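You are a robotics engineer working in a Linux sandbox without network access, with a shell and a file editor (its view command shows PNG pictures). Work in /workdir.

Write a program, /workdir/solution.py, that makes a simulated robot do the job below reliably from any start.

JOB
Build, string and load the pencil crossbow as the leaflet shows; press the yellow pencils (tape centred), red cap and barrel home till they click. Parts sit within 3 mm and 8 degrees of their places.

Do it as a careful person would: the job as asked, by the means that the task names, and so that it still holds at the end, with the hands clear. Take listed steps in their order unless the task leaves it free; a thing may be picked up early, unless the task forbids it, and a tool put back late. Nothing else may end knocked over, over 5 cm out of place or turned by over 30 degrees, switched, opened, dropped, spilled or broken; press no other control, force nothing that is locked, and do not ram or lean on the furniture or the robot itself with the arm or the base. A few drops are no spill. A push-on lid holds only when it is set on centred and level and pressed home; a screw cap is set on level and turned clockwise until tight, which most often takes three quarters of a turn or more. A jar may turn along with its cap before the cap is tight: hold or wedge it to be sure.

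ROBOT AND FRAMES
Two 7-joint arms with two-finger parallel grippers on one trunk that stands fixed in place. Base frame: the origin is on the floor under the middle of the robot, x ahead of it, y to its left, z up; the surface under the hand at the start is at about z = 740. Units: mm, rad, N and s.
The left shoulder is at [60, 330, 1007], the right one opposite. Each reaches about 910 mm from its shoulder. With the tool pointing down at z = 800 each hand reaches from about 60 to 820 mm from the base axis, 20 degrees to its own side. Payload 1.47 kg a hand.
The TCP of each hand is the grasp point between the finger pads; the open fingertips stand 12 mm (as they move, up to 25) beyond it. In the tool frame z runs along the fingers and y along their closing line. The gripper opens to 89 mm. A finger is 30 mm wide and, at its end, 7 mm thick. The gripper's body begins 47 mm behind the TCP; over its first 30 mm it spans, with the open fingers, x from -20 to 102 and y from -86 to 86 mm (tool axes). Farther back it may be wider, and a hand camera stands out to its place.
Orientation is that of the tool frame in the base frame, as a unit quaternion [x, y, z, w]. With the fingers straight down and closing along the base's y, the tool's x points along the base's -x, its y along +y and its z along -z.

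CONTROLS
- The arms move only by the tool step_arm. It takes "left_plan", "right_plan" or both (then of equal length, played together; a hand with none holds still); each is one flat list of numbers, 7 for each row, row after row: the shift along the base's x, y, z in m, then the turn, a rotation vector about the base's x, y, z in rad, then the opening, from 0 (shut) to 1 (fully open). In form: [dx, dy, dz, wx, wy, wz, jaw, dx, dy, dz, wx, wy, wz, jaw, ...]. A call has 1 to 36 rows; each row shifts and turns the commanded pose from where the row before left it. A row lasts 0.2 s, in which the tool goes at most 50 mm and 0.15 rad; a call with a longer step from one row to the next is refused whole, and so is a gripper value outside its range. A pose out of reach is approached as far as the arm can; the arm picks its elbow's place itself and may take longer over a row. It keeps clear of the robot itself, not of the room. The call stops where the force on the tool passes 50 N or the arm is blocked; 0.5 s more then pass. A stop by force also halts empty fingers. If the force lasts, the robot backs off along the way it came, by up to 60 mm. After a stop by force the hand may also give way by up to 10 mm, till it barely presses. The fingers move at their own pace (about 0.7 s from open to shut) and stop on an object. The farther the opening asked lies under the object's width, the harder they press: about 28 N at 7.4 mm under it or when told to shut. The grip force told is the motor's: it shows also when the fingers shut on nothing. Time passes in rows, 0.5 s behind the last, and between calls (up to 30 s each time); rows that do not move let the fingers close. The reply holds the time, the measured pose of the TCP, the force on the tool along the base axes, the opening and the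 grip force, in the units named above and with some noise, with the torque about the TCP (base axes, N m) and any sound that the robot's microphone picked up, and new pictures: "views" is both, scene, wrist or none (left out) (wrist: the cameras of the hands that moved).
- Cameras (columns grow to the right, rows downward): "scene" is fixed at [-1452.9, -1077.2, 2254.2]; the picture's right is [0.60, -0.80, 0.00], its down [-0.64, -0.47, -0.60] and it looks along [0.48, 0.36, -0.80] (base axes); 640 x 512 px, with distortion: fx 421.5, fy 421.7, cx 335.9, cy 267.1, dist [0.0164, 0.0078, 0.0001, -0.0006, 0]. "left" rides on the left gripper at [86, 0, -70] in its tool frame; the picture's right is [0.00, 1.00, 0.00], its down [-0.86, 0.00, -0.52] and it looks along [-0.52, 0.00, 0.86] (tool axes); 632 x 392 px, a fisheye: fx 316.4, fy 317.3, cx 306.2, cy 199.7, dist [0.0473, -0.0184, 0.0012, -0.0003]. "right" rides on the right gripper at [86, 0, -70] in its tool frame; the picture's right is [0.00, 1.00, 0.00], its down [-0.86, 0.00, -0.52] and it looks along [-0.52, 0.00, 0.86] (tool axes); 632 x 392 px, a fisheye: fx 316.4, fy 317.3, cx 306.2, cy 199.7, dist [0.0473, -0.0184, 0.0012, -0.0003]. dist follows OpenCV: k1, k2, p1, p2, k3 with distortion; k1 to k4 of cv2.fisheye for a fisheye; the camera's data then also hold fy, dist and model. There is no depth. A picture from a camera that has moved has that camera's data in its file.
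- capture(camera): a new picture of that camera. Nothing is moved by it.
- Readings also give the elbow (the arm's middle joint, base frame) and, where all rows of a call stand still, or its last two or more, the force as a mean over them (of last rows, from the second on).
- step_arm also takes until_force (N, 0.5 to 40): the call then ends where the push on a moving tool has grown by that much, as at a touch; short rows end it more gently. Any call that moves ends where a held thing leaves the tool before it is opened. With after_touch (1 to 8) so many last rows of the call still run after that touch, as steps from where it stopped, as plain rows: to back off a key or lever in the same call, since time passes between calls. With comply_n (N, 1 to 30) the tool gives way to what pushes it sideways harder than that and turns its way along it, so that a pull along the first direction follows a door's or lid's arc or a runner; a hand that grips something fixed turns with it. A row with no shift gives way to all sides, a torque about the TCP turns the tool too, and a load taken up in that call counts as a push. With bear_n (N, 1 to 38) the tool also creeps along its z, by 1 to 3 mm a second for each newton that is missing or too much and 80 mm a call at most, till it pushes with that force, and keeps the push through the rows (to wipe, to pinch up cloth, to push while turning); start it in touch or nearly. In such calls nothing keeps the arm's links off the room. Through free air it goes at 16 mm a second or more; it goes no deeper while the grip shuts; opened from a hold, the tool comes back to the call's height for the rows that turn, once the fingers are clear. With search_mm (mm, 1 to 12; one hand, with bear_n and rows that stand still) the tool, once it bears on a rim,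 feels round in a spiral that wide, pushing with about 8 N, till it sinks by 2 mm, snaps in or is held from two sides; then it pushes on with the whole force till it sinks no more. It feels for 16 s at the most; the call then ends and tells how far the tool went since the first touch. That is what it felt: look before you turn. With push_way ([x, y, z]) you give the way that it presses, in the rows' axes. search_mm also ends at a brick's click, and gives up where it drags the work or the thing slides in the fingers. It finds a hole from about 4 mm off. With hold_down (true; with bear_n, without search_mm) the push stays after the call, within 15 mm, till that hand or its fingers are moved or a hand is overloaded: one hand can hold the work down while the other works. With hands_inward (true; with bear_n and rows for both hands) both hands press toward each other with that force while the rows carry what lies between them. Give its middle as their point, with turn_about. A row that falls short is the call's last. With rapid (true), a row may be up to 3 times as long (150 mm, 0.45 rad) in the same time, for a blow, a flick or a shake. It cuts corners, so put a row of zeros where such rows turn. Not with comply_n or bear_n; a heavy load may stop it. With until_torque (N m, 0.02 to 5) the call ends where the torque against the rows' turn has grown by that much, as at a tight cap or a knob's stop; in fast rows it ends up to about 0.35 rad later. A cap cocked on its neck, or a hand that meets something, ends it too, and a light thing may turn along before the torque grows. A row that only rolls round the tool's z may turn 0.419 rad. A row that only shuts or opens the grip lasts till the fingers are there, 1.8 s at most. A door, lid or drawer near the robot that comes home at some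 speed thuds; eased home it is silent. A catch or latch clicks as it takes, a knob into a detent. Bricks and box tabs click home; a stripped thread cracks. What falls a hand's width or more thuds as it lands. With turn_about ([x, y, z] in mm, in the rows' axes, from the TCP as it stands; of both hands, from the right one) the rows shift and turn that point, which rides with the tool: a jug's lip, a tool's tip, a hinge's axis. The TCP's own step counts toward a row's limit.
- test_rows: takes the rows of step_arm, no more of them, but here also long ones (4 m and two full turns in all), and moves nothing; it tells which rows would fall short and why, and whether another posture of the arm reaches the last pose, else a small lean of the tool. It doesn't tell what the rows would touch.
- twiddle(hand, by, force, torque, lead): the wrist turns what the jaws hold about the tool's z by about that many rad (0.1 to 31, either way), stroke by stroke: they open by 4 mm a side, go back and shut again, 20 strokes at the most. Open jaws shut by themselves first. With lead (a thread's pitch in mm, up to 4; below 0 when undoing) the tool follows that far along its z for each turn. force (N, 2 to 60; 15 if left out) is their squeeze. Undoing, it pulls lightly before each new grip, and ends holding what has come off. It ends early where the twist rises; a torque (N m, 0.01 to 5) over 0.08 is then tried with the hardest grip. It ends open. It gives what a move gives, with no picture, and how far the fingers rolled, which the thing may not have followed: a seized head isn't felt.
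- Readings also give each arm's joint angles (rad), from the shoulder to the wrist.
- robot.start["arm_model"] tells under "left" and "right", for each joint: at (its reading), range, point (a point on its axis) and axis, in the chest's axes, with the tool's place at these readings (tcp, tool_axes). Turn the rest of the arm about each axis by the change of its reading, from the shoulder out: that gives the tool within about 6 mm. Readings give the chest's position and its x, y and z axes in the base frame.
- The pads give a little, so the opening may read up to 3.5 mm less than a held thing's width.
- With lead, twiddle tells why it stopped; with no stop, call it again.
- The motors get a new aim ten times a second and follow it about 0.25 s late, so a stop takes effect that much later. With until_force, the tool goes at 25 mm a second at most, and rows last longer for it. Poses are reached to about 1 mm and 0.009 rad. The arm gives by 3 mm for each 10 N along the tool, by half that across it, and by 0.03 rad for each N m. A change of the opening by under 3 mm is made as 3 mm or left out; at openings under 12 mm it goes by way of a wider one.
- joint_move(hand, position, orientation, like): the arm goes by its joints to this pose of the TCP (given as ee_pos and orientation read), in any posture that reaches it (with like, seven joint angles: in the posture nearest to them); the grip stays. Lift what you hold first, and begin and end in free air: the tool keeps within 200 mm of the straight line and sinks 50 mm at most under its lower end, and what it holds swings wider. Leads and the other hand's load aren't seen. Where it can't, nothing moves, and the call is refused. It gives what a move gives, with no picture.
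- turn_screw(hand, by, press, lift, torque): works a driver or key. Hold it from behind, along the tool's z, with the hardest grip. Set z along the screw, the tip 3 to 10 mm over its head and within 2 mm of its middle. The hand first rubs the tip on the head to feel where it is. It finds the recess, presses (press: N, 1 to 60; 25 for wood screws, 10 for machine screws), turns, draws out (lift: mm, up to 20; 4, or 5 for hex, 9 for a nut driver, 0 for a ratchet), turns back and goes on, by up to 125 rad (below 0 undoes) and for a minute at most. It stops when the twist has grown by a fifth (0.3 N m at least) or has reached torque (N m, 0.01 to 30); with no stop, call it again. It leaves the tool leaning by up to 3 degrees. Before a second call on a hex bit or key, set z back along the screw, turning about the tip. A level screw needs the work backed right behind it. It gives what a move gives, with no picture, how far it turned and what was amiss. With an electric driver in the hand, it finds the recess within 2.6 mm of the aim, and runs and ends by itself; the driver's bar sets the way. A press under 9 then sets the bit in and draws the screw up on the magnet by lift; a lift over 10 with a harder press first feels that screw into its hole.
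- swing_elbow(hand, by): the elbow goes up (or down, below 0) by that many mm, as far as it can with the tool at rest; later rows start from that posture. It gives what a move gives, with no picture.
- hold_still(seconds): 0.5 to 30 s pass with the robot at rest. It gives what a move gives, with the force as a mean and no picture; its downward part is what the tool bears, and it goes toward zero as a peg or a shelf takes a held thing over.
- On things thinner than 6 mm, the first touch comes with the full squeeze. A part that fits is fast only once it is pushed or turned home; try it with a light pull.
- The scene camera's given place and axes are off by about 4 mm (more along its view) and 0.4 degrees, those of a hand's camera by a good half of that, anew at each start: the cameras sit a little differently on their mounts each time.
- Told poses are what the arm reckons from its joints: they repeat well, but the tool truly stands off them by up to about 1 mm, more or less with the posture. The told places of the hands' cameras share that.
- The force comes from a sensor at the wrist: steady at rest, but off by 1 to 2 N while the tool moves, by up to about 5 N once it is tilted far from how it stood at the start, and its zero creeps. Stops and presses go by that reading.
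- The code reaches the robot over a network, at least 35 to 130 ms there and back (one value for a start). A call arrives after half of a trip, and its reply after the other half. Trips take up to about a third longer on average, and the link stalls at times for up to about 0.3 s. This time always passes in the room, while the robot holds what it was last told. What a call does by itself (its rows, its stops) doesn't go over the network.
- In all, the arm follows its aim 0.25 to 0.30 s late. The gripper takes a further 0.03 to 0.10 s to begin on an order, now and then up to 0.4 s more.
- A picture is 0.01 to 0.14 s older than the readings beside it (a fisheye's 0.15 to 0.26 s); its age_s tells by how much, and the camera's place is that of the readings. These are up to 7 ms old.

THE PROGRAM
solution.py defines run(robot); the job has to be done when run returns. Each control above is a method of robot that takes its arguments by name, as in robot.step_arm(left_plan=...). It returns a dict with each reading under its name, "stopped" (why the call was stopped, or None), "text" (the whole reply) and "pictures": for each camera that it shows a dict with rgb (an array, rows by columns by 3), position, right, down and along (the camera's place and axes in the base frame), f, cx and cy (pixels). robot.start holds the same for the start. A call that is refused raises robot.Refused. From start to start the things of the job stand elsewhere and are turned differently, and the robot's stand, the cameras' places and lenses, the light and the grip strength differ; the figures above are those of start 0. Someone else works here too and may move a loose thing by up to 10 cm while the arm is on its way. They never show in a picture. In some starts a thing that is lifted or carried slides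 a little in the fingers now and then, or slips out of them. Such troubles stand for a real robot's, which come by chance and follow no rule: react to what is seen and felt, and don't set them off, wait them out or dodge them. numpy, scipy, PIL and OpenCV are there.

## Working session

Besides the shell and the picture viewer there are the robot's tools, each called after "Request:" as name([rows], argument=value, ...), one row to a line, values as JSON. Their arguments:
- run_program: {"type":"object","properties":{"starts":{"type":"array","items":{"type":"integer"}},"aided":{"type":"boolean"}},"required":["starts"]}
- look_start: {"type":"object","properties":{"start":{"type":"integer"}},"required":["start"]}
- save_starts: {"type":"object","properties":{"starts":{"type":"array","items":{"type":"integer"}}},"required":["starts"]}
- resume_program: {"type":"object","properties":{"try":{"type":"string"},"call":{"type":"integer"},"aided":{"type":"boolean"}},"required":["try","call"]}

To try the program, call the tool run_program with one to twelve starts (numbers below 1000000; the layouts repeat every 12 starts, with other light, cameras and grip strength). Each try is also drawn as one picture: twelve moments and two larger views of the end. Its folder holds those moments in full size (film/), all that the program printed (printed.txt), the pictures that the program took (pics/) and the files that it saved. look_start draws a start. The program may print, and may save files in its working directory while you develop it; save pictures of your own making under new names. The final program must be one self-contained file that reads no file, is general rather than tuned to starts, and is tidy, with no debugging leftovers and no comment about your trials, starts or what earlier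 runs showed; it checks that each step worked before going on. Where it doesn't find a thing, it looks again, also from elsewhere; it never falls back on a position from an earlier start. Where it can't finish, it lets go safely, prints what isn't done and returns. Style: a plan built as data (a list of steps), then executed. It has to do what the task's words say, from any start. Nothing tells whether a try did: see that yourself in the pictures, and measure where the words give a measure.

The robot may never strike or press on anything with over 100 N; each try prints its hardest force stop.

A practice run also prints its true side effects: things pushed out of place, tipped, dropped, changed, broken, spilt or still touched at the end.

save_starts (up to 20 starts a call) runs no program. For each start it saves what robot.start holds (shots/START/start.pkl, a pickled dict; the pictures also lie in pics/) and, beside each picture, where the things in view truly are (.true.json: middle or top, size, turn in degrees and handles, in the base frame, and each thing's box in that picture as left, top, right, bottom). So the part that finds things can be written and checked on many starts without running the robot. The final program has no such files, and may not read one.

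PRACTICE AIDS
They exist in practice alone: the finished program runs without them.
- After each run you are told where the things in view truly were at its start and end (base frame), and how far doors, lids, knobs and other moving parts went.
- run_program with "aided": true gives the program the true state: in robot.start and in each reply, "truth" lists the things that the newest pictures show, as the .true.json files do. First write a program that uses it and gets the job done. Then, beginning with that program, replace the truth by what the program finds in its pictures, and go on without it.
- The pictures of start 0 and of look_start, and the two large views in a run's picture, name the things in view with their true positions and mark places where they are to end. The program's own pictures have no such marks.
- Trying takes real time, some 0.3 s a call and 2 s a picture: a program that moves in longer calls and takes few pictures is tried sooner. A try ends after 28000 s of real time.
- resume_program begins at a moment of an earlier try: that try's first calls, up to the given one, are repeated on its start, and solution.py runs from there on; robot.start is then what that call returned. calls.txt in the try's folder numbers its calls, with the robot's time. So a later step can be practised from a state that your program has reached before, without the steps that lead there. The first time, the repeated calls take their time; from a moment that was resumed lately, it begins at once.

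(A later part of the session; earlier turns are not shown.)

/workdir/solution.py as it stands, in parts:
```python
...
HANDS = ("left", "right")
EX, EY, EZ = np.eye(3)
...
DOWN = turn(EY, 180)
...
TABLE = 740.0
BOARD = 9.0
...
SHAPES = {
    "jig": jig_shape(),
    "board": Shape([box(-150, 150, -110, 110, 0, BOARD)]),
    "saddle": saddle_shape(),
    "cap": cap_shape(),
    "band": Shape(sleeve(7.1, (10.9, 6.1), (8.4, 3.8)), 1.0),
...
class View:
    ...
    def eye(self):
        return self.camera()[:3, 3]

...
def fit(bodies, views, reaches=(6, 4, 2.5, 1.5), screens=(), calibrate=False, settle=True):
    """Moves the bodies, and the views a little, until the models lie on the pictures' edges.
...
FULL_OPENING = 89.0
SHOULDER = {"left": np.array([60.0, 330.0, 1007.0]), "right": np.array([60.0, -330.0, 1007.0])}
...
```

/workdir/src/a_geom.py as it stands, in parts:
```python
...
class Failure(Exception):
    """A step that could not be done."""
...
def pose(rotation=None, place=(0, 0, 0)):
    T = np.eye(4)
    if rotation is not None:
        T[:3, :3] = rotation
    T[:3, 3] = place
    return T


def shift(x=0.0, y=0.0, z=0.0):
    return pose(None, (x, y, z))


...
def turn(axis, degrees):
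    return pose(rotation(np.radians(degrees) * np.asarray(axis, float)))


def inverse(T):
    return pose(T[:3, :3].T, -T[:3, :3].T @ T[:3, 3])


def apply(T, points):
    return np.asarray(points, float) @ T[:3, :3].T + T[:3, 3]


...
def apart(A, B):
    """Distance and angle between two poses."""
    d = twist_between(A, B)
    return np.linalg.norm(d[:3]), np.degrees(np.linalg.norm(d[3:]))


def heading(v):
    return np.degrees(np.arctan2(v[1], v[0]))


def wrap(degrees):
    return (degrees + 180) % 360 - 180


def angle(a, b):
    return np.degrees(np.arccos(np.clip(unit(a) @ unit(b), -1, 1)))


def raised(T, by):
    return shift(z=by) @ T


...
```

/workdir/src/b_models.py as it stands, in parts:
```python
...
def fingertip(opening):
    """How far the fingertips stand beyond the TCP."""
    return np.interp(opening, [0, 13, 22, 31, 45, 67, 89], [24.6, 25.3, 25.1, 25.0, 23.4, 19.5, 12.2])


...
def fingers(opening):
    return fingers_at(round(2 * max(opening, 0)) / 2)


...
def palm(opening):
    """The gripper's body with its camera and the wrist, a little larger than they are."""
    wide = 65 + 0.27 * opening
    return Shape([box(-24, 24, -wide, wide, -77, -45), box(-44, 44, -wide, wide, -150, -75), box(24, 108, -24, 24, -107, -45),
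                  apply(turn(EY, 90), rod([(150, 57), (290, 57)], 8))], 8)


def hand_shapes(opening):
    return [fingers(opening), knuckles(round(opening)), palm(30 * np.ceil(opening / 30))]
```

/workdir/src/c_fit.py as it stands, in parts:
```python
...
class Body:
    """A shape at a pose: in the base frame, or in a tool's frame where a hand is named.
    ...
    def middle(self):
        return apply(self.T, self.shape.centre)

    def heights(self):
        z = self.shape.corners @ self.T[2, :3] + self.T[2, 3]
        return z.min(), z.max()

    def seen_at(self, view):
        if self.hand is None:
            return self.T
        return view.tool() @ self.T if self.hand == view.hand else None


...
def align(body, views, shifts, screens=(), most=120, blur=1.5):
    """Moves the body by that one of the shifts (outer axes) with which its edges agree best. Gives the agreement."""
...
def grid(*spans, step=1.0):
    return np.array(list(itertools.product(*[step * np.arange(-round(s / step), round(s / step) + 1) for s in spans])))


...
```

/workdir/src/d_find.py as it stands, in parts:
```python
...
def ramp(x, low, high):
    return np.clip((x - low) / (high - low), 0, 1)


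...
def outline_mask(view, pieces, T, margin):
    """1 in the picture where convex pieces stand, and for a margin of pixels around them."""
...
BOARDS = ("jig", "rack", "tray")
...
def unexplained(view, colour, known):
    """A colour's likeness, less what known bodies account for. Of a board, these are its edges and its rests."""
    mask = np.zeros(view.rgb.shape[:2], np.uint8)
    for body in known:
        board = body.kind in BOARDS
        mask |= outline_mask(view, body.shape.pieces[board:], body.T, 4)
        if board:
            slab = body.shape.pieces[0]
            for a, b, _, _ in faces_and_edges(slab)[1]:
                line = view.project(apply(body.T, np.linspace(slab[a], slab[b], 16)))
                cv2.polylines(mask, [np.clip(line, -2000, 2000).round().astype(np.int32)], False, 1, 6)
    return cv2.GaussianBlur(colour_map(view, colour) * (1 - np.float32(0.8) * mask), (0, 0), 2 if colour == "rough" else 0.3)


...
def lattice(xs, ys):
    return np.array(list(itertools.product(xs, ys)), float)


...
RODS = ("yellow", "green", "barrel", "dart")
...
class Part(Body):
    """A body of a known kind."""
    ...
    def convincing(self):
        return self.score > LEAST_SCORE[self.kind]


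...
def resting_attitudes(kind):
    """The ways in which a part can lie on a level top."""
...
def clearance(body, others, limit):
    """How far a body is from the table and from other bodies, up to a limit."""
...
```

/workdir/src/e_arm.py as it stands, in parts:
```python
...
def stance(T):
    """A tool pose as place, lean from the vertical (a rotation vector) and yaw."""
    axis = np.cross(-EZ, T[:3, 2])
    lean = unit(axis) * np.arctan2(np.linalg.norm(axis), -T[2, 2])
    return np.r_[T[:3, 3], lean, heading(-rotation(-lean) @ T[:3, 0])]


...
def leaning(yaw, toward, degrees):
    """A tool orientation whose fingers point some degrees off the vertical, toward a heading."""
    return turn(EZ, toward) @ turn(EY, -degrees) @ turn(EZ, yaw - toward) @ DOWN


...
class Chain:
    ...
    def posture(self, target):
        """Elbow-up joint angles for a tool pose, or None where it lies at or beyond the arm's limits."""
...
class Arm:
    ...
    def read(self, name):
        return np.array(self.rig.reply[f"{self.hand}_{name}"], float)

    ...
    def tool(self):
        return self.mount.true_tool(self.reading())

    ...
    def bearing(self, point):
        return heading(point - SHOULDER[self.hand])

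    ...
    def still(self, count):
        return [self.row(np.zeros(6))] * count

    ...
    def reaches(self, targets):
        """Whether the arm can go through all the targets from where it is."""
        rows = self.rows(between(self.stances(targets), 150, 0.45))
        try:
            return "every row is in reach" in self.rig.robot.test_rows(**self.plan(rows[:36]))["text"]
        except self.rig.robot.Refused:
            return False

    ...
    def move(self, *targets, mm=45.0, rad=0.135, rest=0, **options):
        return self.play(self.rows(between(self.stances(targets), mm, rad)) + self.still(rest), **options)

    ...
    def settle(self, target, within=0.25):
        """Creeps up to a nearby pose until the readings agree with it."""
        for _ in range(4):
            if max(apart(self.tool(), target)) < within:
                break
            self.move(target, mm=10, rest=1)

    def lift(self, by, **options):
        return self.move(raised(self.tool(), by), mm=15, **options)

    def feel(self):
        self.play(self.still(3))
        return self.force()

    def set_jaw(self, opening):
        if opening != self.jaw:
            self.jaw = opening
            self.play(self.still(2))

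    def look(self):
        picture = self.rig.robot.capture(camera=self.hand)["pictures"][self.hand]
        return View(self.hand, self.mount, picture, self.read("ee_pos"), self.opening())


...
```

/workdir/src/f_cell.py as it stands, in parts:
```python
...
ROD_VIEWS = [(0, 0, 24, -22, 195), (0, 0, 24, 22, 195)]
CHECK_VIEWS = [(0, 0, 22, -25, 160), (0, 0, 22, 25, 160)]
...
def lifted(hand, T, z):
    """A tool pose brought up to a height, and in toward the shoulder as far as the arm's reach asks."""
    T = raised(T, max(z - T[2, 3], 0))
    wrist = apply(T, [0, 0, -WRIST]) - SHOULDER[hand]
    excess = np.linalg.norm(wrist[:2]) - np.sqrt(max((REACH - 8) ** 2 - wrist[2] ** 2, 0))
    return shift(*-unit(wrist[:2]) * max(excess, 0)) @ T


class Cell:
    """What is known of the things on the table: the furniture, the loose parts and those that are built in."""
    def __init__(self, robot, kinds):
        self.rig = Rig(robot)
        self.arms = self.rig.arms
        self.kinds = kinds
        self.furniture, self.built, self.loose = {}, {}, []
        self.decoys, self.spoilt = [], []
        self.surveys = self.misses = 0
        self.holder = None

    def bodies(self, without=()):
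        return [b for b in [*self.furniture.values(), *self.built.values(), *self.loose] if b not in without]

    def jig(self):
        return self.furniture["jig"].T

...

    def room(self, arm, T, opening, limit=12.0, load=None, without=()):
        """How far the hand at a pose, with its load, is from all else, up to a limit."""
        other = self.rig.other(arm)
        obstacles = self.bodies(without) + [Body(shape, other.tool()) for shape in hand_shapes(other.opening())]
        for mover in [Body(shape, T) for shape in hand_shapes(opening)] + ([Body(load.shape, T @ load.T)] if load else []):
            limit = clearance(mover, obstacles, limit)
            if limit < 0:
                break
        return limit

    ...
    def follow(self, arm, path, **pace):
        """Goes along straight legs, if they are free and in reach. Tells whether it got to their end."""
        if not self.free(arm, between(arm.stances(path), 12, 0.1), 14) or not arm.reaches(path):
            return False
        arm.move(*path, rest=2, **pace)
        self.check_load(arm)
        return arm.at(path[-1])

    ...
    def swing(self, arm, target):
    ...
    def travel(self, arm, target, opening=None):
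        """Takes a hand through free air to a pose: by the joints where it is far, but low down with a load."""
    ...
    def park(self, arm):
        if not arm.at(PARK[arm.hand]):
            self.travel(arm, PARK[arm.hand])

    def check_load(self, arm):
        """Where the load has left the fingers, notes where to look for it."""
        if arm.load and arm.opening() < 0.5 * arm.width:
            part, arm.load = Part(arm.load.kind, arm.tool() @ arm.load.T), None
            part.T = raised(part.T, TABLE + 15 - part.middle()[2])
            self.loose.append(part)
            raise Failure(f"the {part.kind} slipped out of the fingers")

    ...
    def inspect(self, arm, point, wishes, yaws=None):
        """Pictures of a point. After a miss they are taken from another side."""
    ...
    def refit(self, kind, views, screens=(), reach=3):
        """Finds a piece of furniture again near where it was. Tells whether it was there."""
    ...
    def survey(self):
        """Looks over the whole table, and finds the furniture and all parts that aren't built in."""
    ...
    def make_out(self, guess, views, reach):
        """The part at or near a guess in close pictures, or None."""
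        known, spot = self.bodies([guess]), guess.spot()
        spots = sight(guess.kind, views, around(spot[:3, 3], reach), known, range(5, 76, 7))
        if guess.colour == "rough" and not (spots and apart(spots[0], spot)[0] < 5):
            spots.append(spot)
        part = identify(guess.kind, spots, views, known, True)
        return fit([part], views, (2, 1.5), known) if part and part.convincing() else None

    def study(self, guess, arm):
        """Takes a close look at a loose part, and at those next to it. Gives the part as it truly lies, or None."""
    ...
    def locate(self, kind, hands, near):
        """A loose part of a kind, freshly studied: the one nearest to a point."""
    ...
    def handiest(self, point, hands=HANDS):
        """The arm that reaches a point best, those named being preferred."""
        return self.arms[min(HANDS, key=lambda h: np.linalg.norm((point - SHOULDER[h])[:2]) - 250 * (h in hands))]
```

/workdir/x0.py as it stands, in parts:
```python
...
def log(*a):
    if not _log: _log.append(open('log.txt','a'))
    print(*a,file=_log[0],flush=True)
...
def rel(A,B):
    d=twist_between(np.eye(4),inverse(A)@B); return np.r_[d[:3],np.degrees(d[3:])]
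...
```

```bash
cd /workdir && cat > src/g_grasp.py <<'E'
# ---------------------------------------------------------------- choosing a grip

# Pairs of faces to grip by: their middle, the axis across them, their distance and their half sizes.
# A part is built in only by the pairs that close along its y.
FACES = {
    "saddle": [((0, 0, 9.75), 1, 28, (14, 0, 9.75))],
    "cap": [((0, 0, 4.6), 1, 34.2, (17.1, 0, 4.6)), ((19.05, 0, 7.55), 0, 72.3, (0, 7.4, 3))],
    "band": [((0, 0, 0), 1, 21.8, (7.1, 0, 6.1)), ((0, 0, 0), 0, 14.2, (0, 10.9, 6.1))],
    "peg": [((0, 0, 0), 1, 21.7, (12.8, 0, 6.1)), ((-8.25, 0, 12.25), 0, 71.9, (0, 4.65, 8.5))],
    "tip": [((0, 0, 0), 1, 23, (11.5, 0, 6.7)), ((0, 0, 0), 0, 23, (0, 11.5, 6.7)), ((5, 0, 0), 2, 13.4, (6, 11.5, 0))],
    "yellow": [((x, 0, 0), 1, 8, (12, 0, 1.5)) for x in (-72, 72, -75, 75, -58, 58, 0)],
    "green": [((x, 0, 0), 1, 8, (12, 0, 1.5)) for x in (15, 8, 22, -50, -72)],
    "barrel": [((x, 0, 0), 1, 8, (12, 0, 1.5)) for x in (0, 25)],
    "dart": [((-19, 0, 0), 1, 3, (12, 0, 1))],
}
MOST_LEAN = 62
APPROACH = 35.0
RELEASE = 6.0

Grip = collections.namedtuple("Grip", "tool width cost")
# The poses that a part has to be held in, the last being where it is let go, from at most `drop` above it.
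Seat = collections.namedtuple("Seat", "poses hands drop cost")
Choice = collections.namedtuple("Choice", "cost arm part T grip opening seat drop")


@functools.lru_cache(None)
def grips(kind, final):
    """Tool poses in a part's frame. They cost more the less of the faces the pads cover."""
    found = []
    depths = (5, 4, 3, 2.3) if kind in RODS else (7, 5.5, 4, 2.5, 1, -0.5, -2, -4)
    sides = (0,) if kind in RODS + ("saddle",) else (0, 3, -3, 6, -6, 10, -10)
    for rank, (centre, axis, width, half) in enumerate(FACES[kind]):
        if final and axis != 1:
            continue
        y, end = np.eye(3)[axis], fingertip(width)
        face = centre + np.unique(grid(1, 1, 1, step=0.25) * half, axis=0)
        for sign, pitch in itertools.product((1, -1), np.arange(0, 360, 7.5)):
            z = apply(turn(y, pitch), EX if axis == 2 else -EZ)
            base = pose(np.c_[np.cross(sign * y, z), sign * y, z], centre)
            local = apply(inverse(base), face)
            for depth, side in itertools.product(depths, sides):
                covered = np.mean((np.abs(local[:, 0] - side) < 14.2) & (local[:, 2] < depth - 1.2))
                if covered > 0.3:
                    cost = 2.5 * (1 - covered) + 0.04 * abs(side) + 0.1 * rank + 0.1 * (5 - depth) * (kind in RODS)
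                    found.append(Grip(base @ shift(side, 0, depth - end), width, cost))
    return found


def release_opening(width):
    return max(width + RELEASE, 14.0)


def effort(hand, tools, drop=0.0):
    """How awkward each of many tool poses is for a hand, and how far its last joint is turned in them."""
    lean = np.degrees(np.arccos(np.clip(-tools[:, 2, 2], -1, 1)))
    wrist = tools[:, :3, 3] - WRIST * tools[:, :3, 2] - SHOULDER[hand]
    stretch, roll = np.linalg.norm(wrist, axis=1), wrap(heading(tools[:, :3, 0].T) - heading(wrist.T))
    cost = (lean / 25) ** 2 + (np.maximum(stretch - 660, 0) / 55) ** 2 + ramp(np.abs(roll), 145, 165)
    lowest = (tools[:, 2, :3] @ palm(30).corners.T).min(1) + tools[:, 2, 3] + drop
    return np.where((lean > MOST_LEAN) | (stretch > REACH) | (lowest < TABLE), np.inf, cost), roll


def choose(cell, part, seats, final, symmetries=None, usable=lambda seat: True):
    """The best hand and grip with which to take a part and bring it to one of the seats, or None."""
    options = grips(part.kind, final)
    tools, widths, costs = (np.array(column) for column in zip(*options))
    poses = [part.T @ S for S in symmetries or SYMMETRIES[part.kind]]
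    ranked = []
    for h, hand in enumerate(HANDS):
        for p, T in enumerate(poses):
            taking, roll = effort(hand, T @ tools)
            for failed in cell.spoilt:
                taking += 2 * (np.abs((T @ tools - failed)[:, :3] * [30, 30, 30, 1]).max((1, 2)) < 4)
            index = np.flatnonzero(taking < np.inf)
            for s, seat in enumerate(seats):
                if hand in seat.hands:
                    placing, last_roll = effort(hand, seat.poses[-1] @ tools[index], seat.drop)
                    turning = np.abs(last_roll - roll[index]) / (120 if part.kind == "tip" else 400)
                    total = costs[index] + taking[index] + 1.5 * placing + turning + seat.cost
                    ranked.append(np.c_[total, np.tile([h, p, s], (len(index), 1)), index][total < np.inf])
    ranked = np.vstack(ranked + [np.zeros((0, 5))])

    @functools.lru_cache(None)
    def take(h, p, g):
        """The further cost of the opening and the room at the part, and that opening."""
        arm, T = cell.arms[HANDS[h]], poses[p] @ tools[g]
        best = None
        for extra, play in ((0, 11), (0.3, 7), (0.8, 4.5)):
            opening = min(max(widths[g] + play, 14), FULL_OPENING)
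            room = cell.room(arm, T, opening, 3, alone=True)
            if room > 1 and all(cell.room(arm, T @ shift(z=-back), opening, 3, alone=True) > 1 for back in (12, 24, APPROACH)):
                best = min(best or (np.inf,), (extra + 0.3 * (3 - room), opening))
            if room >= 3:
                break
        if best and all(arm.chain.posture(U) is not None for U in (T, T @ shift(z=-APPROACH))):
            return best
        return None

    @functools.lru_cache(None)
    def put(h, s, g):
        """The further cost of the drop and the room at the seat, and that drop."""
        arm, held = cell.arms[HANDS[h]], [T @ tools[g] for T in seats[s].poses]
        for drop in np.arange(0, seats[s].drop + 0.1):
            room = 3
            for T in held[::-1]:
                room = cell.room(arm, raised(T, drop), release_opening(widths[g]), room, without=[part], alone=True) if room > 0 else room
            if room > (0.3 if drop else 1):
                if all(arm.chain.posture(T) is not None for T in held + [raised(held[0], 30)]):
                    return 0.25 * drop + 0.3 * (3 - room) * (drop == 0), drop
                break
        return None

    best = None
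    for cost, *indices in ranked[np.argsort(ranked[:, 0])]:
        if best and cost > best.cost - 0.05 or put.cache_info().currsize > 2500:
            break
        h, p, s, g = map(int, indices)
        if take(h, p, g) and put(h, s, g):
            cost += take(h, p, g)[0] + put(h, s, g)[0]
            if (best is None or cost < best.cost) and usable(seats[s]):
                best = Choice(cost, cell.arms[HANDS[h]], part, poses[p], options[g], take(h, p, g)[1], seats[s], put(h, s, g)[1])
    log("   choose", part.kind, "final" if final else "stage", len(ranked), take.cache_info().currsize, put.cache_info().currsize, DESCRIBE(best))
    return best


# ---------------------------------------------------------------- taking and letting go

def pick(cell, choice, lift=30):
    """Grips a part, after a last look at it, and lifts it."""
    arm, part, grip = choice.arm, choice.part, choice.grip
    cell.travel(arm, choice.T @ grip.tool @ shift(z=-APPROACH), choice.opening)
    view, screens = arm.look(), cell.bodies([part])
    seen = Part(part.kind, choice.T, (1, 1, 1, 0.003, 0.003, 0.003))
    align(seen, [view], grid(4, 4, 0), screens, most=None)
    for _ in range(2):
        fit([seen], [view], (3, 2, 1.5), screens, settle=False)
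        seen.T = seen.T + np.outer(np.r_[seen.middle() - view.eye(), 0], [0, 0, 0, 1]) * (
            (choice.T - seen.T)[2, 3] / (seen.middle() - view.eye())[2])
    log("   last look", rel(choice.T, seen.T), round(seen.score, 2), round(part.score, 2))
    if seen.score < 0.5 * part.score or apart(seen.T, choice.T)[0] > 5:
        raise Failure(f"the {part.kind} is not where it was")
    target = shift(*(seen.T - choice.T)[:3, 3]) @ choice.T @ grip.tool
    if not arm.move(target @ shift(z=-9), mm=5, until_force=3):
        arm.move(target, mm=1.5, until_force=3, rest=1)
    short = inverse(target) @ arm.tool()
    if short[2, 3] > -2.2:
        arm.settle(target @ shift(z=min(short[2, 3], 0) * bool(arm.rig.reply["stopped"])), 0.35)
        arm.set_jaw(0)
    log("   picked", rel(target, arm.tool()), "opening", arm.opening(), "width", grip.width, "force", arm.force())
    if arm.jaw or abs(arm.opening() - grip.width) > min(2.5, grip.width / 2):
        cell.spoilt.append(target)
        arm.set_jaw(choice.opening)
        arm.move(target @ shift(z=-APPROACH), mm=10)
        raise Failure(f"the fingers did not get hold of the {part.kind}")
    miss = (inverse(arm.tool()) @ target)[:3, 3]
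    arm.load, arm.width = Part(part.kind, shift(miss[0], 0, miss[2]) @ inverse(grip.tool), hand=arm.hand), grip.width
    cell.loose.remove(part)
    if lift:
        start = arm.tool()
        stopped = arm.move(raised(start, 12), mm=3, until_force=6)
        cell.check_load(arm)
        if stopped and arm.tool()[2, 3] < start[2, 3] + 8:
            arm.move(start, mm=3)
            let_go(cell, arm)
            raise Failure(f"the {part.kind} is stuck")
        arm.lift(lift - 12)
        cell.check_load(arm)


def let_go(cell, arm):
    """Opens the fingers a little and draws them up. Gives the part, where it was left."""
    cell.check_load(arm)
    part, arm.load = Part(arm.load.kind, arm.tool() @ arm.load.T), None
    cell.loose.append(part)
    arm.set_jaw(release_opening(arm.width))
    arm.lift(APPROACH)
    return part


def holding(arm, T):
    """The tool pose that puts the load at a pose."""
    return T @ inverse(arm.load.T)


def sight_load(cell, arm):
    """Finds the jig, and how the load sits in the fingers, in one picture. Gives that view."""
    view, load = arm.look(), arm.load
    if not cell.refit("jig", [view], [load]):
        raise Failure("the jig is not where it was")
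    steady = fit([Part(load.kind, load.T, (0.8, 0.15, 0.25, 0.002, 0.004, 0.002), arm.hand)], [view], (3, 2, 1.5), settle=False)
    pivot, slid = shift(z=fingertip(arm.width) - 5), []
    for pitch in (0, 5, -5, 11, -11, 18, -18, 26, -26):
        slid.append(Part(load.kind, pivot @ turn(EY, pitch) @ inverse(pivot) @ load.T, (3, 0.15, 1.5, 0.002, 0.05, 0.002), arm.hand))
        slid[-1].agreement = align(slid[-1], [view], grid(10, 0, 8) + [0, 0, 3], most=None)
    slid = [fit([part], [view], (4, 3, 2, 1.5), settle=False) for part in sorted(slid, key=lambda part: -part.agreement)[:3]]
    slid = max(slid, key=lambda part: part.score)
    log("   in hand", rel(load.T, steady.T), round(steady.score, 2), "slid", rel(load.T, slid.T), round(slid.score, 2), "view", view.error[:3], TRUTH(Part(load.kind, arm.tool() @ load.T)))
    arm.load = slid if slid.score > steady.score + 0.08 else steady
    return view


def lower(cell, arm, T, below=1.0):
    """Sets the load down gently at a pose, or on whatever it meets before."""
    target = holding(arm, T)
    arm.settle(raised(target, 7))
    arm.move(raised(target, -below), mm=1, until_force=2)
    log("   lowered", rel(T, arm.tool() @ arm.load.T), arm.rig.reply["stopped"] and "touch")
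    cell.check_load(arm)


# ---------------------------------------------------------------- the string

RING = np.array([-5.45, 0, 18.8])
HANG = 167.0  # from the ring of a held tip down to the foot of the one that hangs from it


def twin(cell, part):
    return next((other for other in cell.bodies([part]) if other.kind == "tip"), None) if part.kind == "tip" else None


def carry_slowly(cell, arm, poses):
    """Carries the load through poses along straight legs, so that the string is led."""
    path = [holding(arm, T) for T in poses]
    path = [lifted(arm.hand, T, 0) for T in path[:-1]] + path[-1:]
    if not cell.follow(arm, path, mm=14, rad=0.09):
        end = path[-1]
        turned = lifted(arm.hand, pose(end[:3, :3], arm.tool()[:3, 3]), arm.tool()[2, 3] + 25)
        joints = arm.chain.posture(turned)
        if joints is None or not arm.swing(turned, joints) or not cell.follow(arm, [end], mm=14, rad=0.09):
            raise Failure("the string can't be led that way")


def stand_twin(cell, arm, R, place):
    """Lets the loose tip hang from the held one, which rights it, and stands it on a place."""
    def ring_at(R, point, z):
        return pose(R[:3, :3], np.r_[point[:2], z] - R[:3, :3] @ RING)

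    for _ in range(3):
        other, held = twin(cell, arm.load), arm.tool() @ arm.load.T
        ring, high = apply(other.T, RING), TABLE + 95 + HANG
        rising = [ring_at(held, apply(held, RING), ring[2] + 75), ring_at(held, ring, ring[2] + 115), ring_at(held, ring, high)]
        carry_slowly(cell, arm, rising)
        other.T = shift(*place + [0, 0, 7])
        carry_slowly(cell, arm, [ring_at(R, place, high)])
        arm.play(arm.still(10))
        arm.move(holding(arm, ring_at(R, place, place[2] + HANG - 25)), mm=6, rest=2)
        cell.check_load(arm)
        views = [arm.look()]
        aside = R[:3, :3] @ EY if abs(R[2, 1]) < 0.7 else R[:3, :3] @ EX
        if cell.follow(arm, [holding(arm, ring_at(R, place + 45 * aside, place[2] + 105))], mm=12):
            views.append(arm.look())
        found = cell.make_out(other, views, 45)
        log("   stood", found and (found.middle() - place, round(angle(found.T[:3, 2], EZ)), round(found.score, 2), TRUTH(found)))
        if found:
            other.T = found.T
            if angle(found.T[:3, 2], EZ) < 20 and abs(found.T[2, 3] - place[2] - 7) < 5:
                return
    raise Failure("the hanging tip did not land upright")


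# ---------------------------------------------------------------- setting a part down to take it anew

def free_places(cell, part):
    """Places with room around them, the best first: on the tray, or on the jig for a tip that is tied to it."""
    other = twin(cell, part)
    if other in cell.built.values():
        side = np.sign(apply(inverse(cell.jig()), other.middle())[1])
        return [apply(cell.jig(), [x, 58 * side, 26]) for x in (-70, -95)]
    tray = cell.furniture["tray"]
    places = apply(tray.T, grid(60, 90, 0, step=15) + [0, 0, BOARD])
    things = [apply(b.T, b.shape.skin) for b in cell.loose if b not in (part, other)]
    things = np.vstack(things + [apply(tray.T, np.vstack(tray.shape.pieces[1:]))])
    room = np.linalg.norm(places[:, None, :2] - things[:, :2], axis=2).min(1)
    worth = np.minimum(room, 80) - 0.1 * np.linalg.norm(places[:, None, :2] - [s[:2] for s in SHOULDER.values()], axis=2).max(1)
    chosen = []
    for place in places[np.argsort(-worth)]:
        if all(np.linalg.norm(place - earlier) > 70 for earlier in chosen):
            chosen.append(place)
    return chosen[:2]


def resting_on(kind, R, place):
    """The pose of a part that touches a level top, with its middle over a place."""
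    corners = apply(R, SHAPES[kind].corners)
    return shift(*place - np.r_[apply(R, SHAPES[kind].centre)[:2], corners[:, 2].min()]) @ R


def staging_seats(cell, part):
    """Seats from which a part could be taken better: upright, or leaning so little that it falls upright, or at least less far from it."""
    places, tilt = free_places(cell, part), min(angle(part.T[:3, :3] @ S[:3, 2], EZ) for S in SYMMETRIES[part.kind])
    if twin(cell, part) in cell.loose:
        places, stands = places[1:], [(pose(part.T[:3, :3]), 0)]
    else:
        stands = [(np.eye(4), 0)] + [(turn(axis, a), 1 + (a / 14) ** 2) for axis in (EX, EY) for a in (-27, -14, 14, 27) if tilt > 40]
        stands += [(R, 25) for R in resting_attitudes(part.kind) if 40 < angle(R[:3, 2], EZ) < tilt - 30 and part.kind not in RODS]
    seats = []
    for (rank, place), (R, cost), yaw in itertools.product(enumerate(places), stands, range(0, 360, 30)):
        T = resting_on(part.kind, turn(EZ, yaw) @ R, place)
        if clearance(Part(part.kind, raised(T, 4)), cell.bodies([part, twin(cell, part)]), 3) >= 3:
            seats.append(Seat([T], HANDS, 0, cost + 0.3 * rank))
    return seats


def set_down(cell, arm, T):
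    if twin(cell, arm.load) in cell.loose:
        stand_twin(cell, arm, T, free_places(cell, arm.load)[0])
    if arm.load.kind == "tip":
        carry_slowly(cell, arm, [raised(T, 75), raised(T, 20)])
    else:
        cell.travel(arm, holding(arm, raised(T, 20)))
    lower(cell, arm, T, 3)
    return let_go(cell, arm)


def restage(cell, part, seat):
    """Moves a part to where it can be taken for its seat."""
    @functools.lru_cache(None)
    def leads_on(index):
        T = seats[index].poses[0]
        if twin(cell, part) in cell.loose or seats[index].cost > 20:
            return True
        staged = Part(part.kind, resting_on(part.kind, turn(EZ, heading(T[:3, 0])), np.r_[apply(T, part.shape.centre)[:2], Part(part.kind, T).heights()[0]]))
        cell.loose[cell.loose.index(part)] = staged
        choice = choose(cell, staged, [seat], True)
        cell.loose[cell.loose.index(staged)] = part
        return choice is not None and choice.cost < 5

    seats = staging_seats(cell, part)
    choice = choose(cell, part, seats, False, usable=lambda s: leads_on(next(k for k, other in enumerate(seats) if other is s)))
    if choice is None:
        cell.misses += 1
        raise Failure(f"the {part.kind} can't be gripped as it lies")
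    pick(cell, choice)
    return set_down(cell, choice.arm, choice.seat.poses[0])


def fetch(cell, part, seat):
    """Takes a loose part with a grip that suits its seat, setting it down on the way if need be."""
    for attempt in range(4):
        other = twin(cell, part)
        if other in cell.loose and not other.convincing():
            other = cell.study(other, cell.handiest(other.middle()))
        if part.kind == "tip" and other is None:
            raise Failure("the other tip was not found")
        choices = [choose(cell, p, [seat], True) for p in (part, other) if p in cell.loose]
        choice = min((c for c in choices if c), key=lambda c: c.cost, default=None)
        if choice and choice.cost < 6 + 2 * attempt:
            pick(cell, choice)
            return choice
        try:
            moved = restage(cell, part, seat)
        except Failure:
            if other not in cell.loose or part not in cell.loose:
                raise
            moved = restage(cell, other, seat)
        moved = twin(cell, moved) if twin(cell, moved) in cell.loose else moved
        part = cell.locate(part.kind, seat.hands, moved.middle())
    raise Failure(f"no grip on the {part.kind} suits its seat")
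E
cat > src/h_steps.py <<'E'
# ---------------------------------------------------------------- the crossbow as the leaflet shows it

# Each part's kind and its pose on the jig
SEATS = {
    "saddle": ("saddle", shift(0, 0, 48)),
    "first yellow pencil": ("yellow", shift(4.2, 0, 56.6) @ turn(EZ, 90)),
    "second yellow pencil": ("yellow", shift(-4.2, 0, 56.6) @ turn(EZ, 90)),
    "first green pencil": ("green", shift(-64, 4.2, 63.8)),
    "second green pencil": ("green", shift(-64, -4.2, 63.8)),
    "cap": ("cap", shift(0, 0, 62.1)),
    "right band": ("band", shift(0, -53.8, 56.6) @ turn(EZ, 90)),
    "left band": ("band", shift(0, 53.8, 56.6) @ turn(EZ, -90)),
    "peg": ("peg", shift(-141.5, 0, 63.8)),
    "barrel": ("barrel", shift(49.5, 0, 75.6)),
    "right tip": ("tip", shift(0, -79.3, 56.6) @ turn(EZ, 90)),
    "left tip": ("tip", shift(0, 79.3, 56.6) @ turn(EZ, -90)),
    "dart": ("dart", shift(89.5, 0, 75.6)),
}
JIG_TOP = 26.0

# How a part slides on: along or against its x, how far from its seat it meets its guides, where and how high
# it can be rested on them to feel their height, where the hand stops, the guides' kind, and the hands that can do it
Thread = collections.namedtuple("Thread", "sign entry rest rise stop guides hands")
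THREADS = {
    "band": Thread(1, 40.8, 24, 9.56, 0, "yellow", ("right",)),
    "tip": Thread(1, 19.7, 6, 10.16, -1.5, "yellow", ("right",)),
    "peg": Thread(1, 22.7, 6, 9.56, -1.5, "green", ("left",)),
    "dart": Thread(-1, 79.7, 75, 5.4, 39, "barrel", HANDS),
}
# Where the fingertips press, on the jig, the heading of their closing line, their opening and the first force tried
Press = collections.namedtuple("Press", "point across opening force")
PRESSES = {
    "first yellow pencil": Press((0, 0, 60.8), 90, 38, 12),
    "second yellow pencil": Press((0, 0, 60.8), 90, 38, 19),
    "cap": Press((-2, 0, 72.5), 0, 0, 27),
    "barrel": Press((32, 0, 79.6), 0, 0, 23),
}


def goal(cell, name):
    return cell.jig() @ SEATS[name][1]


def matched(part, T):
    """A part's pose, taken by that one of its symmetries which is nearest to another pose."""
    return min((part.T @ S for S in SYMMETRIES[part.kind]), key=lambda U: apart(U, T)[1])


def misplacement(part, T):
    """A part's offset from a pose in that pose's axes, and the angle between them."""
    U = matched(part, T)
    degrees = angle(U[:3, 0], T[:3, 0]) if part.kind in RODS else apart(U, T)[1]
    return apply(inverse(T), U[:3, 3]), degrees


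def in_place(part, T):
    offset, degrees = misplacement(part, T)
    return np.linalg.norm(offset * [1, 1, 0.7]) < 2.2 and degrees < (6 if part.kind in THREADS else 4)


def adopt(cell, name, part):
    """Counts a part as built in."""
    T = goal(cell, name)
    cell.loose.remove(part)
    cell.built[name] = Part(part.kind, T @ shift(*misplacement(part, T)[0][:2]))


def verify(cell, arm, name, part):
    """Looks whether a part that was let go sits in its place."""
    views = cell.inspect(arm, goal(cell, name)[:3, 3], ROD_VIEWS if part.kind in ("yellow", "green") else CHECK_VIEWS)
    part.T = goal(cell, name)
    if not cell.refit("jig", views):
        raise Failure("the jig is not where it was")
    screens, fits = cell.bodies([part]), []
    for along in (0, 4):
        seen = Part(part.kind, goal(cell, name), (3, 1, 1, 0.001 if part.kind in RODS else 0.03, 0.03, 0.03))
        align(seen, views, apply(pose(seen.T[:3, :3]), grid(2 * along, along / 2, along / 2)), screens, most=None)
        fits.append(fit([seen], views, (4, 3, 2, 1.5), screens, settle=False))
    seen = max(fits, key=lambda p: p.score)
    log("   verify", name, rel(goal(cell, name), seen.T), [round(float(p.score), 2) for p in fits], TRUTH(seen))
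    if seen.convincing():
        part.T = seen.T
    if not seen.convincing() or not in_place(seen, goal(cell, name)):
        raise Failure(f"the {name} is not in its place")
    adopt(cell, name, part)


# ---------------------------------------------------------------- working with shut fingers

def upright_hand(cell, poses_for, opening, without):
    """The handiest arm and upright tool poses that are free and in reach; poses_for gives them for a turn of the hand."""
    options = []
    for arm, flip in itertools.product(cell.arms.values(), (0, 180)):
        poses = poses_for(flip)
        if all(cell.room(arm, T, opening, 2, without=without, alone=True) > 0.5 and arm.chain.posture(T) is not None for T in poses):
            distance, degrees = apart(arm.tool(), poses[0])
            options.append((effort(arm.hand, np.array(poses))[0].max() + distance / 400 + degrees / 400, arm, poses))
    if not options:
        raise Failure("no hand can get there")
    return min(options, key=lambda option: option[0])[1:]


def shove(cell, part, T, distance):
    """Pushes a rod by its end, with the fingers' edge, to a pose from some distance along its x."""
    end = part.shape.centre[0] + np.sign(distance) * (part.shape.half[0] + 16)
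    height = fingertip(0) - (8 if part.kind == "dart" else 3)
    aside = 0 if part.kind in ("dart", "barrel") else 3 * np.sign(apply(inverse(T), cell.jig()[:3, 3])[1])
    stations = [T @ shift(end + distance + 5 * np.sign(distance), -aside, height + up) for up in (30, 0)] + [T @ shift(end, -aside, height)]
    arm, (above, start, finish) = upright_hand(cell, lambda flip: [S @ turn(EZ, flip) @ DOWN for S in stations], 0, [part])
    cell.travel(arm, above, 0)
    if not arm.move(start, mm=4, until_force=2):
        arm.settle(start)
        back = shift(*T[:3, 0] * np.sign(distance) * 4)
        if not arm.move(back @ finish, mm=2, until_force=3):
            arm.move(finish, mm=0.6, until_force=2, rest=2)
        log("   shoved", rel(finish, arm.tool()), arm.rig.reply["stopped"] and "touch", arm.force())
        arm.move(back @ arm.tool())
    arm.lift(APPROACH)
    return arm


def hold_jig(cell, worker, tools):
    """Has the other hand hold the jig down, clear of the worker in all its poses."""
    arm, options = cell.rig.other(worker), []
    in_way = [Body(shape, T) for T in tools for shape in hand_shapes(30)]
    links = worker.chain.links(worker.joints())
    for spot, lean, yaw in itertools.product(lattice((-150, -115, -75, 58), (-68, 68)), (0, 15, 30, 40), range(0, 360, 45)):
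        point = apply(cell.jig(), [*spot, JIG_TOP])
        away = point - tools[-1][:3, 3]
        for toward in (heading(-away), arm.bearing(point))[:1 + bool(lean)]:
            R = leaning(yaw, toward, lean)
            T = shift(*point - np.r_[apply(R, [0, 0, fingertip(0)])[:2], apply(R, fingers(0).corners)[:, 2].min()]) @ R
            options.append((0.5 * effort(arm.hand, T[None])[0][0] + (250 / np.linalg.norm(away)) ** 2, T))
    best = np.inf, None
    for cost, T in sorted(options, key=lambda option: option[0]):
        if cost >= best[0]:
            break
        room = min(clearance(Body(shape, U), in_way, 60) for U in (raised(T, 30), raised(T, 70)) for shape in hand_shapes(0)[2:])
        cost += ((60 - room) / 15) ** 2
        if room > 15 and cost < best[0] and all(cell.room(arm, raised(T, up), 0, 9, alone=True) > 8 for up in (9, 25, 50)):
            postures = [arm.chain.posture(raised(T, up)) for up in (0, 110)]
            if all(joints is not None for joints in postures):
                cost += (max(190 - np.linalg.norm(arm.chain.links(postures[0])[:, None] - links, axis=2).min(), 0) / 25) ** 2
                best = min(best, (cost, T), key=lambda option: option[0])
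    T = best[1]
    if T is None:
        raise Failure("there is no room to hold the jig")
    log("   hold", round(best[0], 1), apply(inverse(cell.jig()) @ T, [0, 0, 24.6]), stance(T))
    cell.holder = arm
    cell.travel(arm, raised(T, 30), 0)
    arm.move(raised(T, 5), mm=5, until_force=3)
    if not arm.move(raised(T, -5), mm=1, until_force=3):
        raise Failure("the holding hand did not find the jig")
    arm.play(arm.still(8), bear_n=14, hold_down=True, push_way=[0, 0, -1])
    log("   held", rel(T, arm.tool()), arm.force())


def free_jig(cell):
    arm = cell.holder
    if arm:
        arm.lift(45)
        cell.park(arm)
        cell.holder = None


# ---------------------------------------------------------------- the steps

def lay(cell, name):
    """Lays a part into its seat from above."""
    kind = SEATS[name][0]
    part = cell.locate(kind, HANDS, goal(cell, name)[:3, 3])
    offset, degrees = misplacement(part, goal(cell, name))
    if in_place(part, goal(cell, name)):
        return adopt(cell, name, part)
    if kind in RODS and np.linalg.norm(offset[1:]) < 2 and degrees < 2.5 and abs(offset[0]) < 30 and cell.attempt < 4:
        return verify(cell, shove(cell, part, goal(cell, name), offset[0]), name, part)
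    choice = fetch(cell, part, Seat([goal(cell, name)], HANDS, 11 * (kind in RODS), 0))
    arm = choice.arm
    cell.travel(arm, holding(arm, raised(goal(cell, name), max(choice.drop + 12, 18))))
    sight_load(cell, arm)
    T = raised(goal(cell, name), choice.drop)
    if cell.room(arm, raised(holding(arm, T), 3), arm.width) < 0 or not arm.reaches([holding(arm, T)]):
        raise Failure(f"the {name} has slid too far in the fingers")
    cell.clicks = cell.rig.clicks
    lower(cell, arm, T)
    verify(cell, arm, name, let_go(cell, arm))


def press(cell, name):
    """Presses a part home with the fingertips until it clicks."""
    point, across, opening, force = PRESSES[name]
    top = cell.jig() @ shift(*point) @ shift(z=fingertip(opening))
    arm, (above, near) = upright_hand(cell, lambda flip: [raised(top, up) @ turn(EZ, across + 90 + flip) @ DOWN for up in (22, 4)], opening, [])
    if cell.rig.clicks == cell.clicks:
        cell.travel(arm, above, opening)
        arm.move(near, mm=5, until_force=3)
        arm.settle(near)
        arm.move(raised(near, -9), mm=1, until_force=3)
        touch = arm.tool()
        for push in np.minimum(force + np.array([0, 7, 14]), 38):
            arm.move(raised(touch, -26), mm=0.8, until_force=float(push))
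            log("   pressed", push, rel(raised(near, -4), arm.tool()), arm.force(), cell.rig.clicks - cell.clicks)
            if cell.rig.clicks > cell.clicks:
                break
        arm.lift(APPROACH)
    part = cell.built.pop(name)
    cell.loose.append(part)
    try:
        verify(cell, arm, name, part)
    except Failure:
        adopt(cell, name, part)
        raise
    if cell.rig.clicks == cell.clicks:
        raise Failure(f"the {name} did not click")


def out_from(T, thread, distance, up=0.0):
    """The pose of a part that is still some way from its seat on its guides."""
    return raised(T @ shift(-thread.sign * distance), up)


def on_guides(cell, name, thread, view, screens):
    """A part's seat, moved sideways and turned onto the rods that guide it as the view shows them."""
    known = [part for part in cell.built.values() if part.kind == thread.guides]
    guides = [Part(part.kind, part.T, (1, 0.4, 0.02, 1e-4, 1e-4, 0.004)) for part in known]
    fit(guides, [view], (3, 2, 1.5), cell.bodies(known) + screens, settle=False)
    local = np.array([inverse(goal(cell, name)) @ guide.T for guide in guides])
    slopes = local[:, 1, 0] / local[:, 0, 0]
    aside = np.mean(local[:, 1, 3] - slopes * local[:, 0, 3])
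    log("   guides", round(aside, 2), np.degrees(slopes), [round(float(g.score), 2) for g in guides])
    return goal(cell, name) @ shift(y=aside) @ turn(EZ, np.degrees(slopes.mean()))


def slide(cell, arm, T, thread):
    """Pushes the load along its guides step by step, giving way sideways. Gives how far it stays from its seat."""
    rest, axes = arm.feel(), T[:3, :3] * [thread.sign, 1, 1]
    for _ in range(60):
        cell.check_load(arm)
        short = (T - arm.tool() @ arm.load.T)[:3, 3] @ axes[:, 0]
        force = (arm.force() - rest) @ axes
        log("      slide", rel(T, arm.tool() @ arm.load.T), "F", force)
        entering = short > thread.entry - 4
        if short < thread.stop + 0.3 or -force[0] > (2.5 if thread.sign < 0 else 5 if entering or short < 1.5 else 9):
            break
        step = 1.0 if entering or short < 2.5 else min(4, 1 + (thread.entry - short) / 6, short - 1.6)
        give = np.where(np.abs(force[1:]) > 0.4, force[1:] * [0.12, 0.2], 0)
        arm.play([arm.row(np.r_[axes @ [min(step, short - thread.stop), *give], 0, 0, 0])] + arm.still(3))
    return short


def enter(cell, arm, name, thread):
    """Feels the guides' height with the load, then slides it onto them."""
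    view = sight_load(cell, arm)
    T = on_guides(cell, name, thread, view, [arm.load])
    resting = out_from(T, thread, thread.rest, thread.rise)
    if min(cell.room(arm, holding(arm, U), arm.width) for U in (resting, out_from(T, thread, thread.stop))) < -0.5:
        raise Failure(f"the {name} has slid too far in the fingers")
    arm.settle(holding(arm, raised(resting, 4)))
    touched = arm.move(holding(arm, raised(resting, -5)), mm=0.5, until_force=1 if thread.sign < 0 else 1.5)
    cell.check_load(arm)
    felt = (resting - arm.tool() @ arm.load.T)[2, 3]
    log("   touch", rel(resting, arm.tool() @ arm.load.T), bool(touched))
    if not touched:
        raise Failure(f"the {name} did not meet its guides")
    arm.load.T = arm.load.T @ shift(z=felt)
    arm.lift(3)
    arm.move(holding(arm, out_from(T, thread, thread.entry + 4, thread.rise + 3)), mm=8)
    for aside, up in ((0, 0), (0, 0.7), (0, -0.7), (0.8, 0), (-0.8, 0), (0, 1.4), (0, -1.4), (1.5, 0), (-1.5, 0)):
        start = holding(arm, out_from(T, thread, thread.entry + 3, up) @ shift(y=aside))
        arm.move(start, mm=6, until_force=4)
        arm.settle(start, 0.15)
        if slide(cell, arm, T, thread) < thread.entry - 5:
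            return
        log("   jammed", aside, up)
        arm.move(shift(*-5 * thread.sign * T[:3, 0]) @ arm.tool(), mm=3)
    arm.lift(APPROACH)
    raise Failure(f"the {name} does not go on")


def engaged(part, T, thread):
    offset, degrees = misplacement(part, T)
    return np.linalg.norm(offset[1:]) < 5 and degrees < 25 and -15 < -thread.sign * offset[0] < thread.entry


def bring(cell, arm, name, T):
    """Carries the load to the jig. The string is led behind the barrel."""
    other, side = twin(cell, arm.load), np.sign(SEATS[name][1][1, 3])
    if other is None:
        return cell.travel(arm, holding(arm, T))
    if other in cell.loose:
        stand_twin(cell, arm, T, apply(cell.jig(), [-80, 56 * side, JIG_TOP]))
        via, start = [(-40, 85 * side, 120)], []
    else:
        held = arm.tool() @ arm.load.T
        via, start = [(-50, -25 * side, 105), (-12, 40 * side, 95)], [raised(held, TABLE + 105 - held[2, 3])]
    carry_slowly(cell, arm, start + [pose(T[:3, :3], apply(cell.jig(), point)) for point in via] + [T])


def mount(cell, name, part, thread):
    """Takes a loose part and slides it onto its guides. Gives the arm that did it, and the part."""
    stations = [out_from(goal(cell, name), thread, *at) for at in (
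        (thread.rest, thread.rise), (thread.entry + 4, 0), (max(thread.stop, 0), 0))]
    arm = fetch(cell, part, Seat(stations, thread.hands, 0, 0)).arm
    bring(cell, arm, name, raised(stations[0], 9))
    if thread.sign > 0:
        hold_jig(cell, arm, [holding(arm, T) for T in [raised(stations[2], APPROACH)] + stations[1:]])
    enter(cell, arm, name, thread)
    return arm, let_go(cell, arm)


def thread_on(cell, name):
    """Slides a band, a tip or the peg onto its pair of pencils while the other hand holds the jig."""
    kind = SEATS[name][0]
    thread = THREADS[kind]
    part = cell.locate(kind, thread.hands, goal(cell, name)[:3, 3])
    T = goal(cell, name)
    if in_place(part, T):
        return adopt(cell, name, part)
    if engaged(part, T, thread):
        short = -misplacement(part, T)[0][0]
        part.T = out_from(T, thread, short)
        choice = choose(cell, part, [Seat([T], thread.hands, 0, 0)], True, [np.eye(4)])
        if choice is None:
            raise Failure(f"the {name} can't be gripped where it sits")
        arm = choice.arm
        pick(cell, choice, lift=0)
        try:
            hold_jig(cell, arm, [U @ choice.grip.tool for U in (raised(T, APPROACH), part.T, T)])
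            slide(cell, arm, T, thread) if short > 0 else arm.move(holding(arm, T), mm=1, until_force=8)
        finally:
            part = let_go(cell, arm) if arm.load else part
    else:
        arm, part = mount(cell, name, part, thread)
    free_jig(cell)
    verify(cell, arm, name, part)


def load(cell, name):
    """Slides the dart's shaft into the barrel, and pushes its head home."""
    thread = THREADS["dart"]
    part = cell.locate("dart", HANDS, goal(cell, name)[:3, 3])
    if not engaged(part, goal(cell, name), thread):
        part = mount(cell, name, part, thread)[1]
    distance = max(misplacement(part, goal(cell, name))[0][0], 1)
    verify(cell, shove(cell, part, goal(cell, name), distance), name, part)


def confirm(cell, name):
    """Looks at a part once more, and puts it right if later work has moved it."""
    if name not in cell.built:
        return thread_on(cell, name)
    part = cell.built.pop(name)
    cell.loose.append(part)
    verify(cell, cell.handiest(part.middle(), ("right",)), name, part)


PLAN = [
    (lay, "saddle"),
    (lay, "first yellow pencil"), (press, "first yellow pencil"),
    (lay, "second yellow pencil"), (press, "second yellow pencil"),
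    (lay, "first green pencil"), (lay, "second green pencil"),
    (lay, "cap"), (press, "cap"),
    (thread_on, "right band"), (thread_on, "left band"),
    (thread_on, "peg"),
    (lay, "barrel"), (press, "barrel"),
    (thread_on, "right tip"), (thread_on, "left tip"),
    (load, "dart"),
    (confirm, "right band"), (confirm, "left band"), (confirm, "right tip"), (confirm, "left tip"), (confirm, "peg"),
]
ATTEMPTS = 7


# ---------------------------------------------------------------- carrying out the plan

def empty_hands(cell):
    """Lets go of the jig, and sets down what a hand still holds."""
    free_jig(cell)
    for arm in cell.arms.values():
        if arm.load:
            cell.check_load(arm)
            places = free_places(cell, arm.load)
            R = pose((arm.tool() @ arm.load.T)[:3, :3])
            poses = [resting_on(arm.load.kind, turn(EZ, yaw) @ R, place) for place in places[twin(cell, arm.load) in cell.loose:]
                     for yaw in (0, 45, -45, 90, -90, 135, -135, 180)]
            poses = [T for T in poses if arm.chain.posture(holding(arm, T)) is not None] or poses
            arm.lift(25, until_force=6)
            set_down(cell, arm, max(poses, key=lambda T: round(cell.room(arm, holding(arm, raised(T, 6)), arm.width + RELEASE, 5, arm.load))))


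def perform(cell, action, name):
    """Tries a step until it has worked. Gives the last trouble if it never did."""
    trouble = None
    for cell.attempt in range(ATTEMPTS):
        try:
            log("STEP", action.__name__, name, cell.attempt, cell.rig.reply["clock"])
            empty_hands(cell)
            if not cell.surveys or cell.attempt in (3, 5) or "jig" in str(trouble):
                cell.survey()
            action(cell, name)
            return None
        except (Failure, cell.rig.robot.Refused) as failure:
            log("FAILURE", failure, WHERE())
            trouble = failure
    return trouble


def stand_back(cell):
    for finish in (empty_hands, lambda c: c.park(c.arms["left"]), lambda c: c.park(c.arms["right"])):
        try:
            finish(cell)
        except (Failure, cell.rig.robot.Refused) as failure:
            print("While standing back:", failure)


def run(robot):
    cell = Cell(robot, [kind for kind, _ in SEATS.values()])
    for number, (action, name) in enumerate(PLAN):
        trouble = perform(cell, action, name)
        if trouble:
            print(f"Stopped because {trouble}. Not done:", "; ".join(f"{a.__name__} {n}" for a, n in PLAN[number:]))
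            break
    else:
        print("The crossbow is built, strung and loaded.")
    stand_back(cell)
E
python - <<'E'
def sub(f,a,b):
    s=open(f).read(); assert s.count(a)==1,(f,a,s.count(a)); open(f,'w').write(s.replace(a,b))
F='/workdir/src/f_cell.py'; D='/workdir/src/d_find.py'
sub(F,"load=None, without=()):","load=None, without=(), alone=False):")
sub(F,'''up to a limit."""
        other = self.rig.other(arm)
        obstacles = self.bodies(without) + [Body(shape, other.tool()) for shape in hand_shapes(other.opening())]
''','''up to a limit. Alone, it has no other hand to mind."""
        obstacles, other = self.bodies(without), self.rig.other(arm)
        if not alone:
            obstacles += [Body(shape, other.tool()) for shape in hand_shapes(other.opening())]
''')
sub(F,"self.surveys = self.misses = 0","self.surveys = self.misses = self.attempt = self.clicks = 0")
sub(F,"known, spot = self.bodies([guess]), guess.spot()","known, spot = self.bodies([guess]) + [arm.load for arm in self.arms.values() if arm.load], guess.spot()")
sub(D,"""    for body in known:
        board = body.kind in BOARDS
        mask |= outline_mask(view, body.shape.pieces[board:], body.T, 4)
""","""    for body in [body for body in known if body.seen_at(view) is not None]:
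        board = body.kind in BOARDS
        mask |= outline_mask(view, body.shape.pieces[board:], body.seen_at(view), 4)
""")
E
```

```text
(no output)
```

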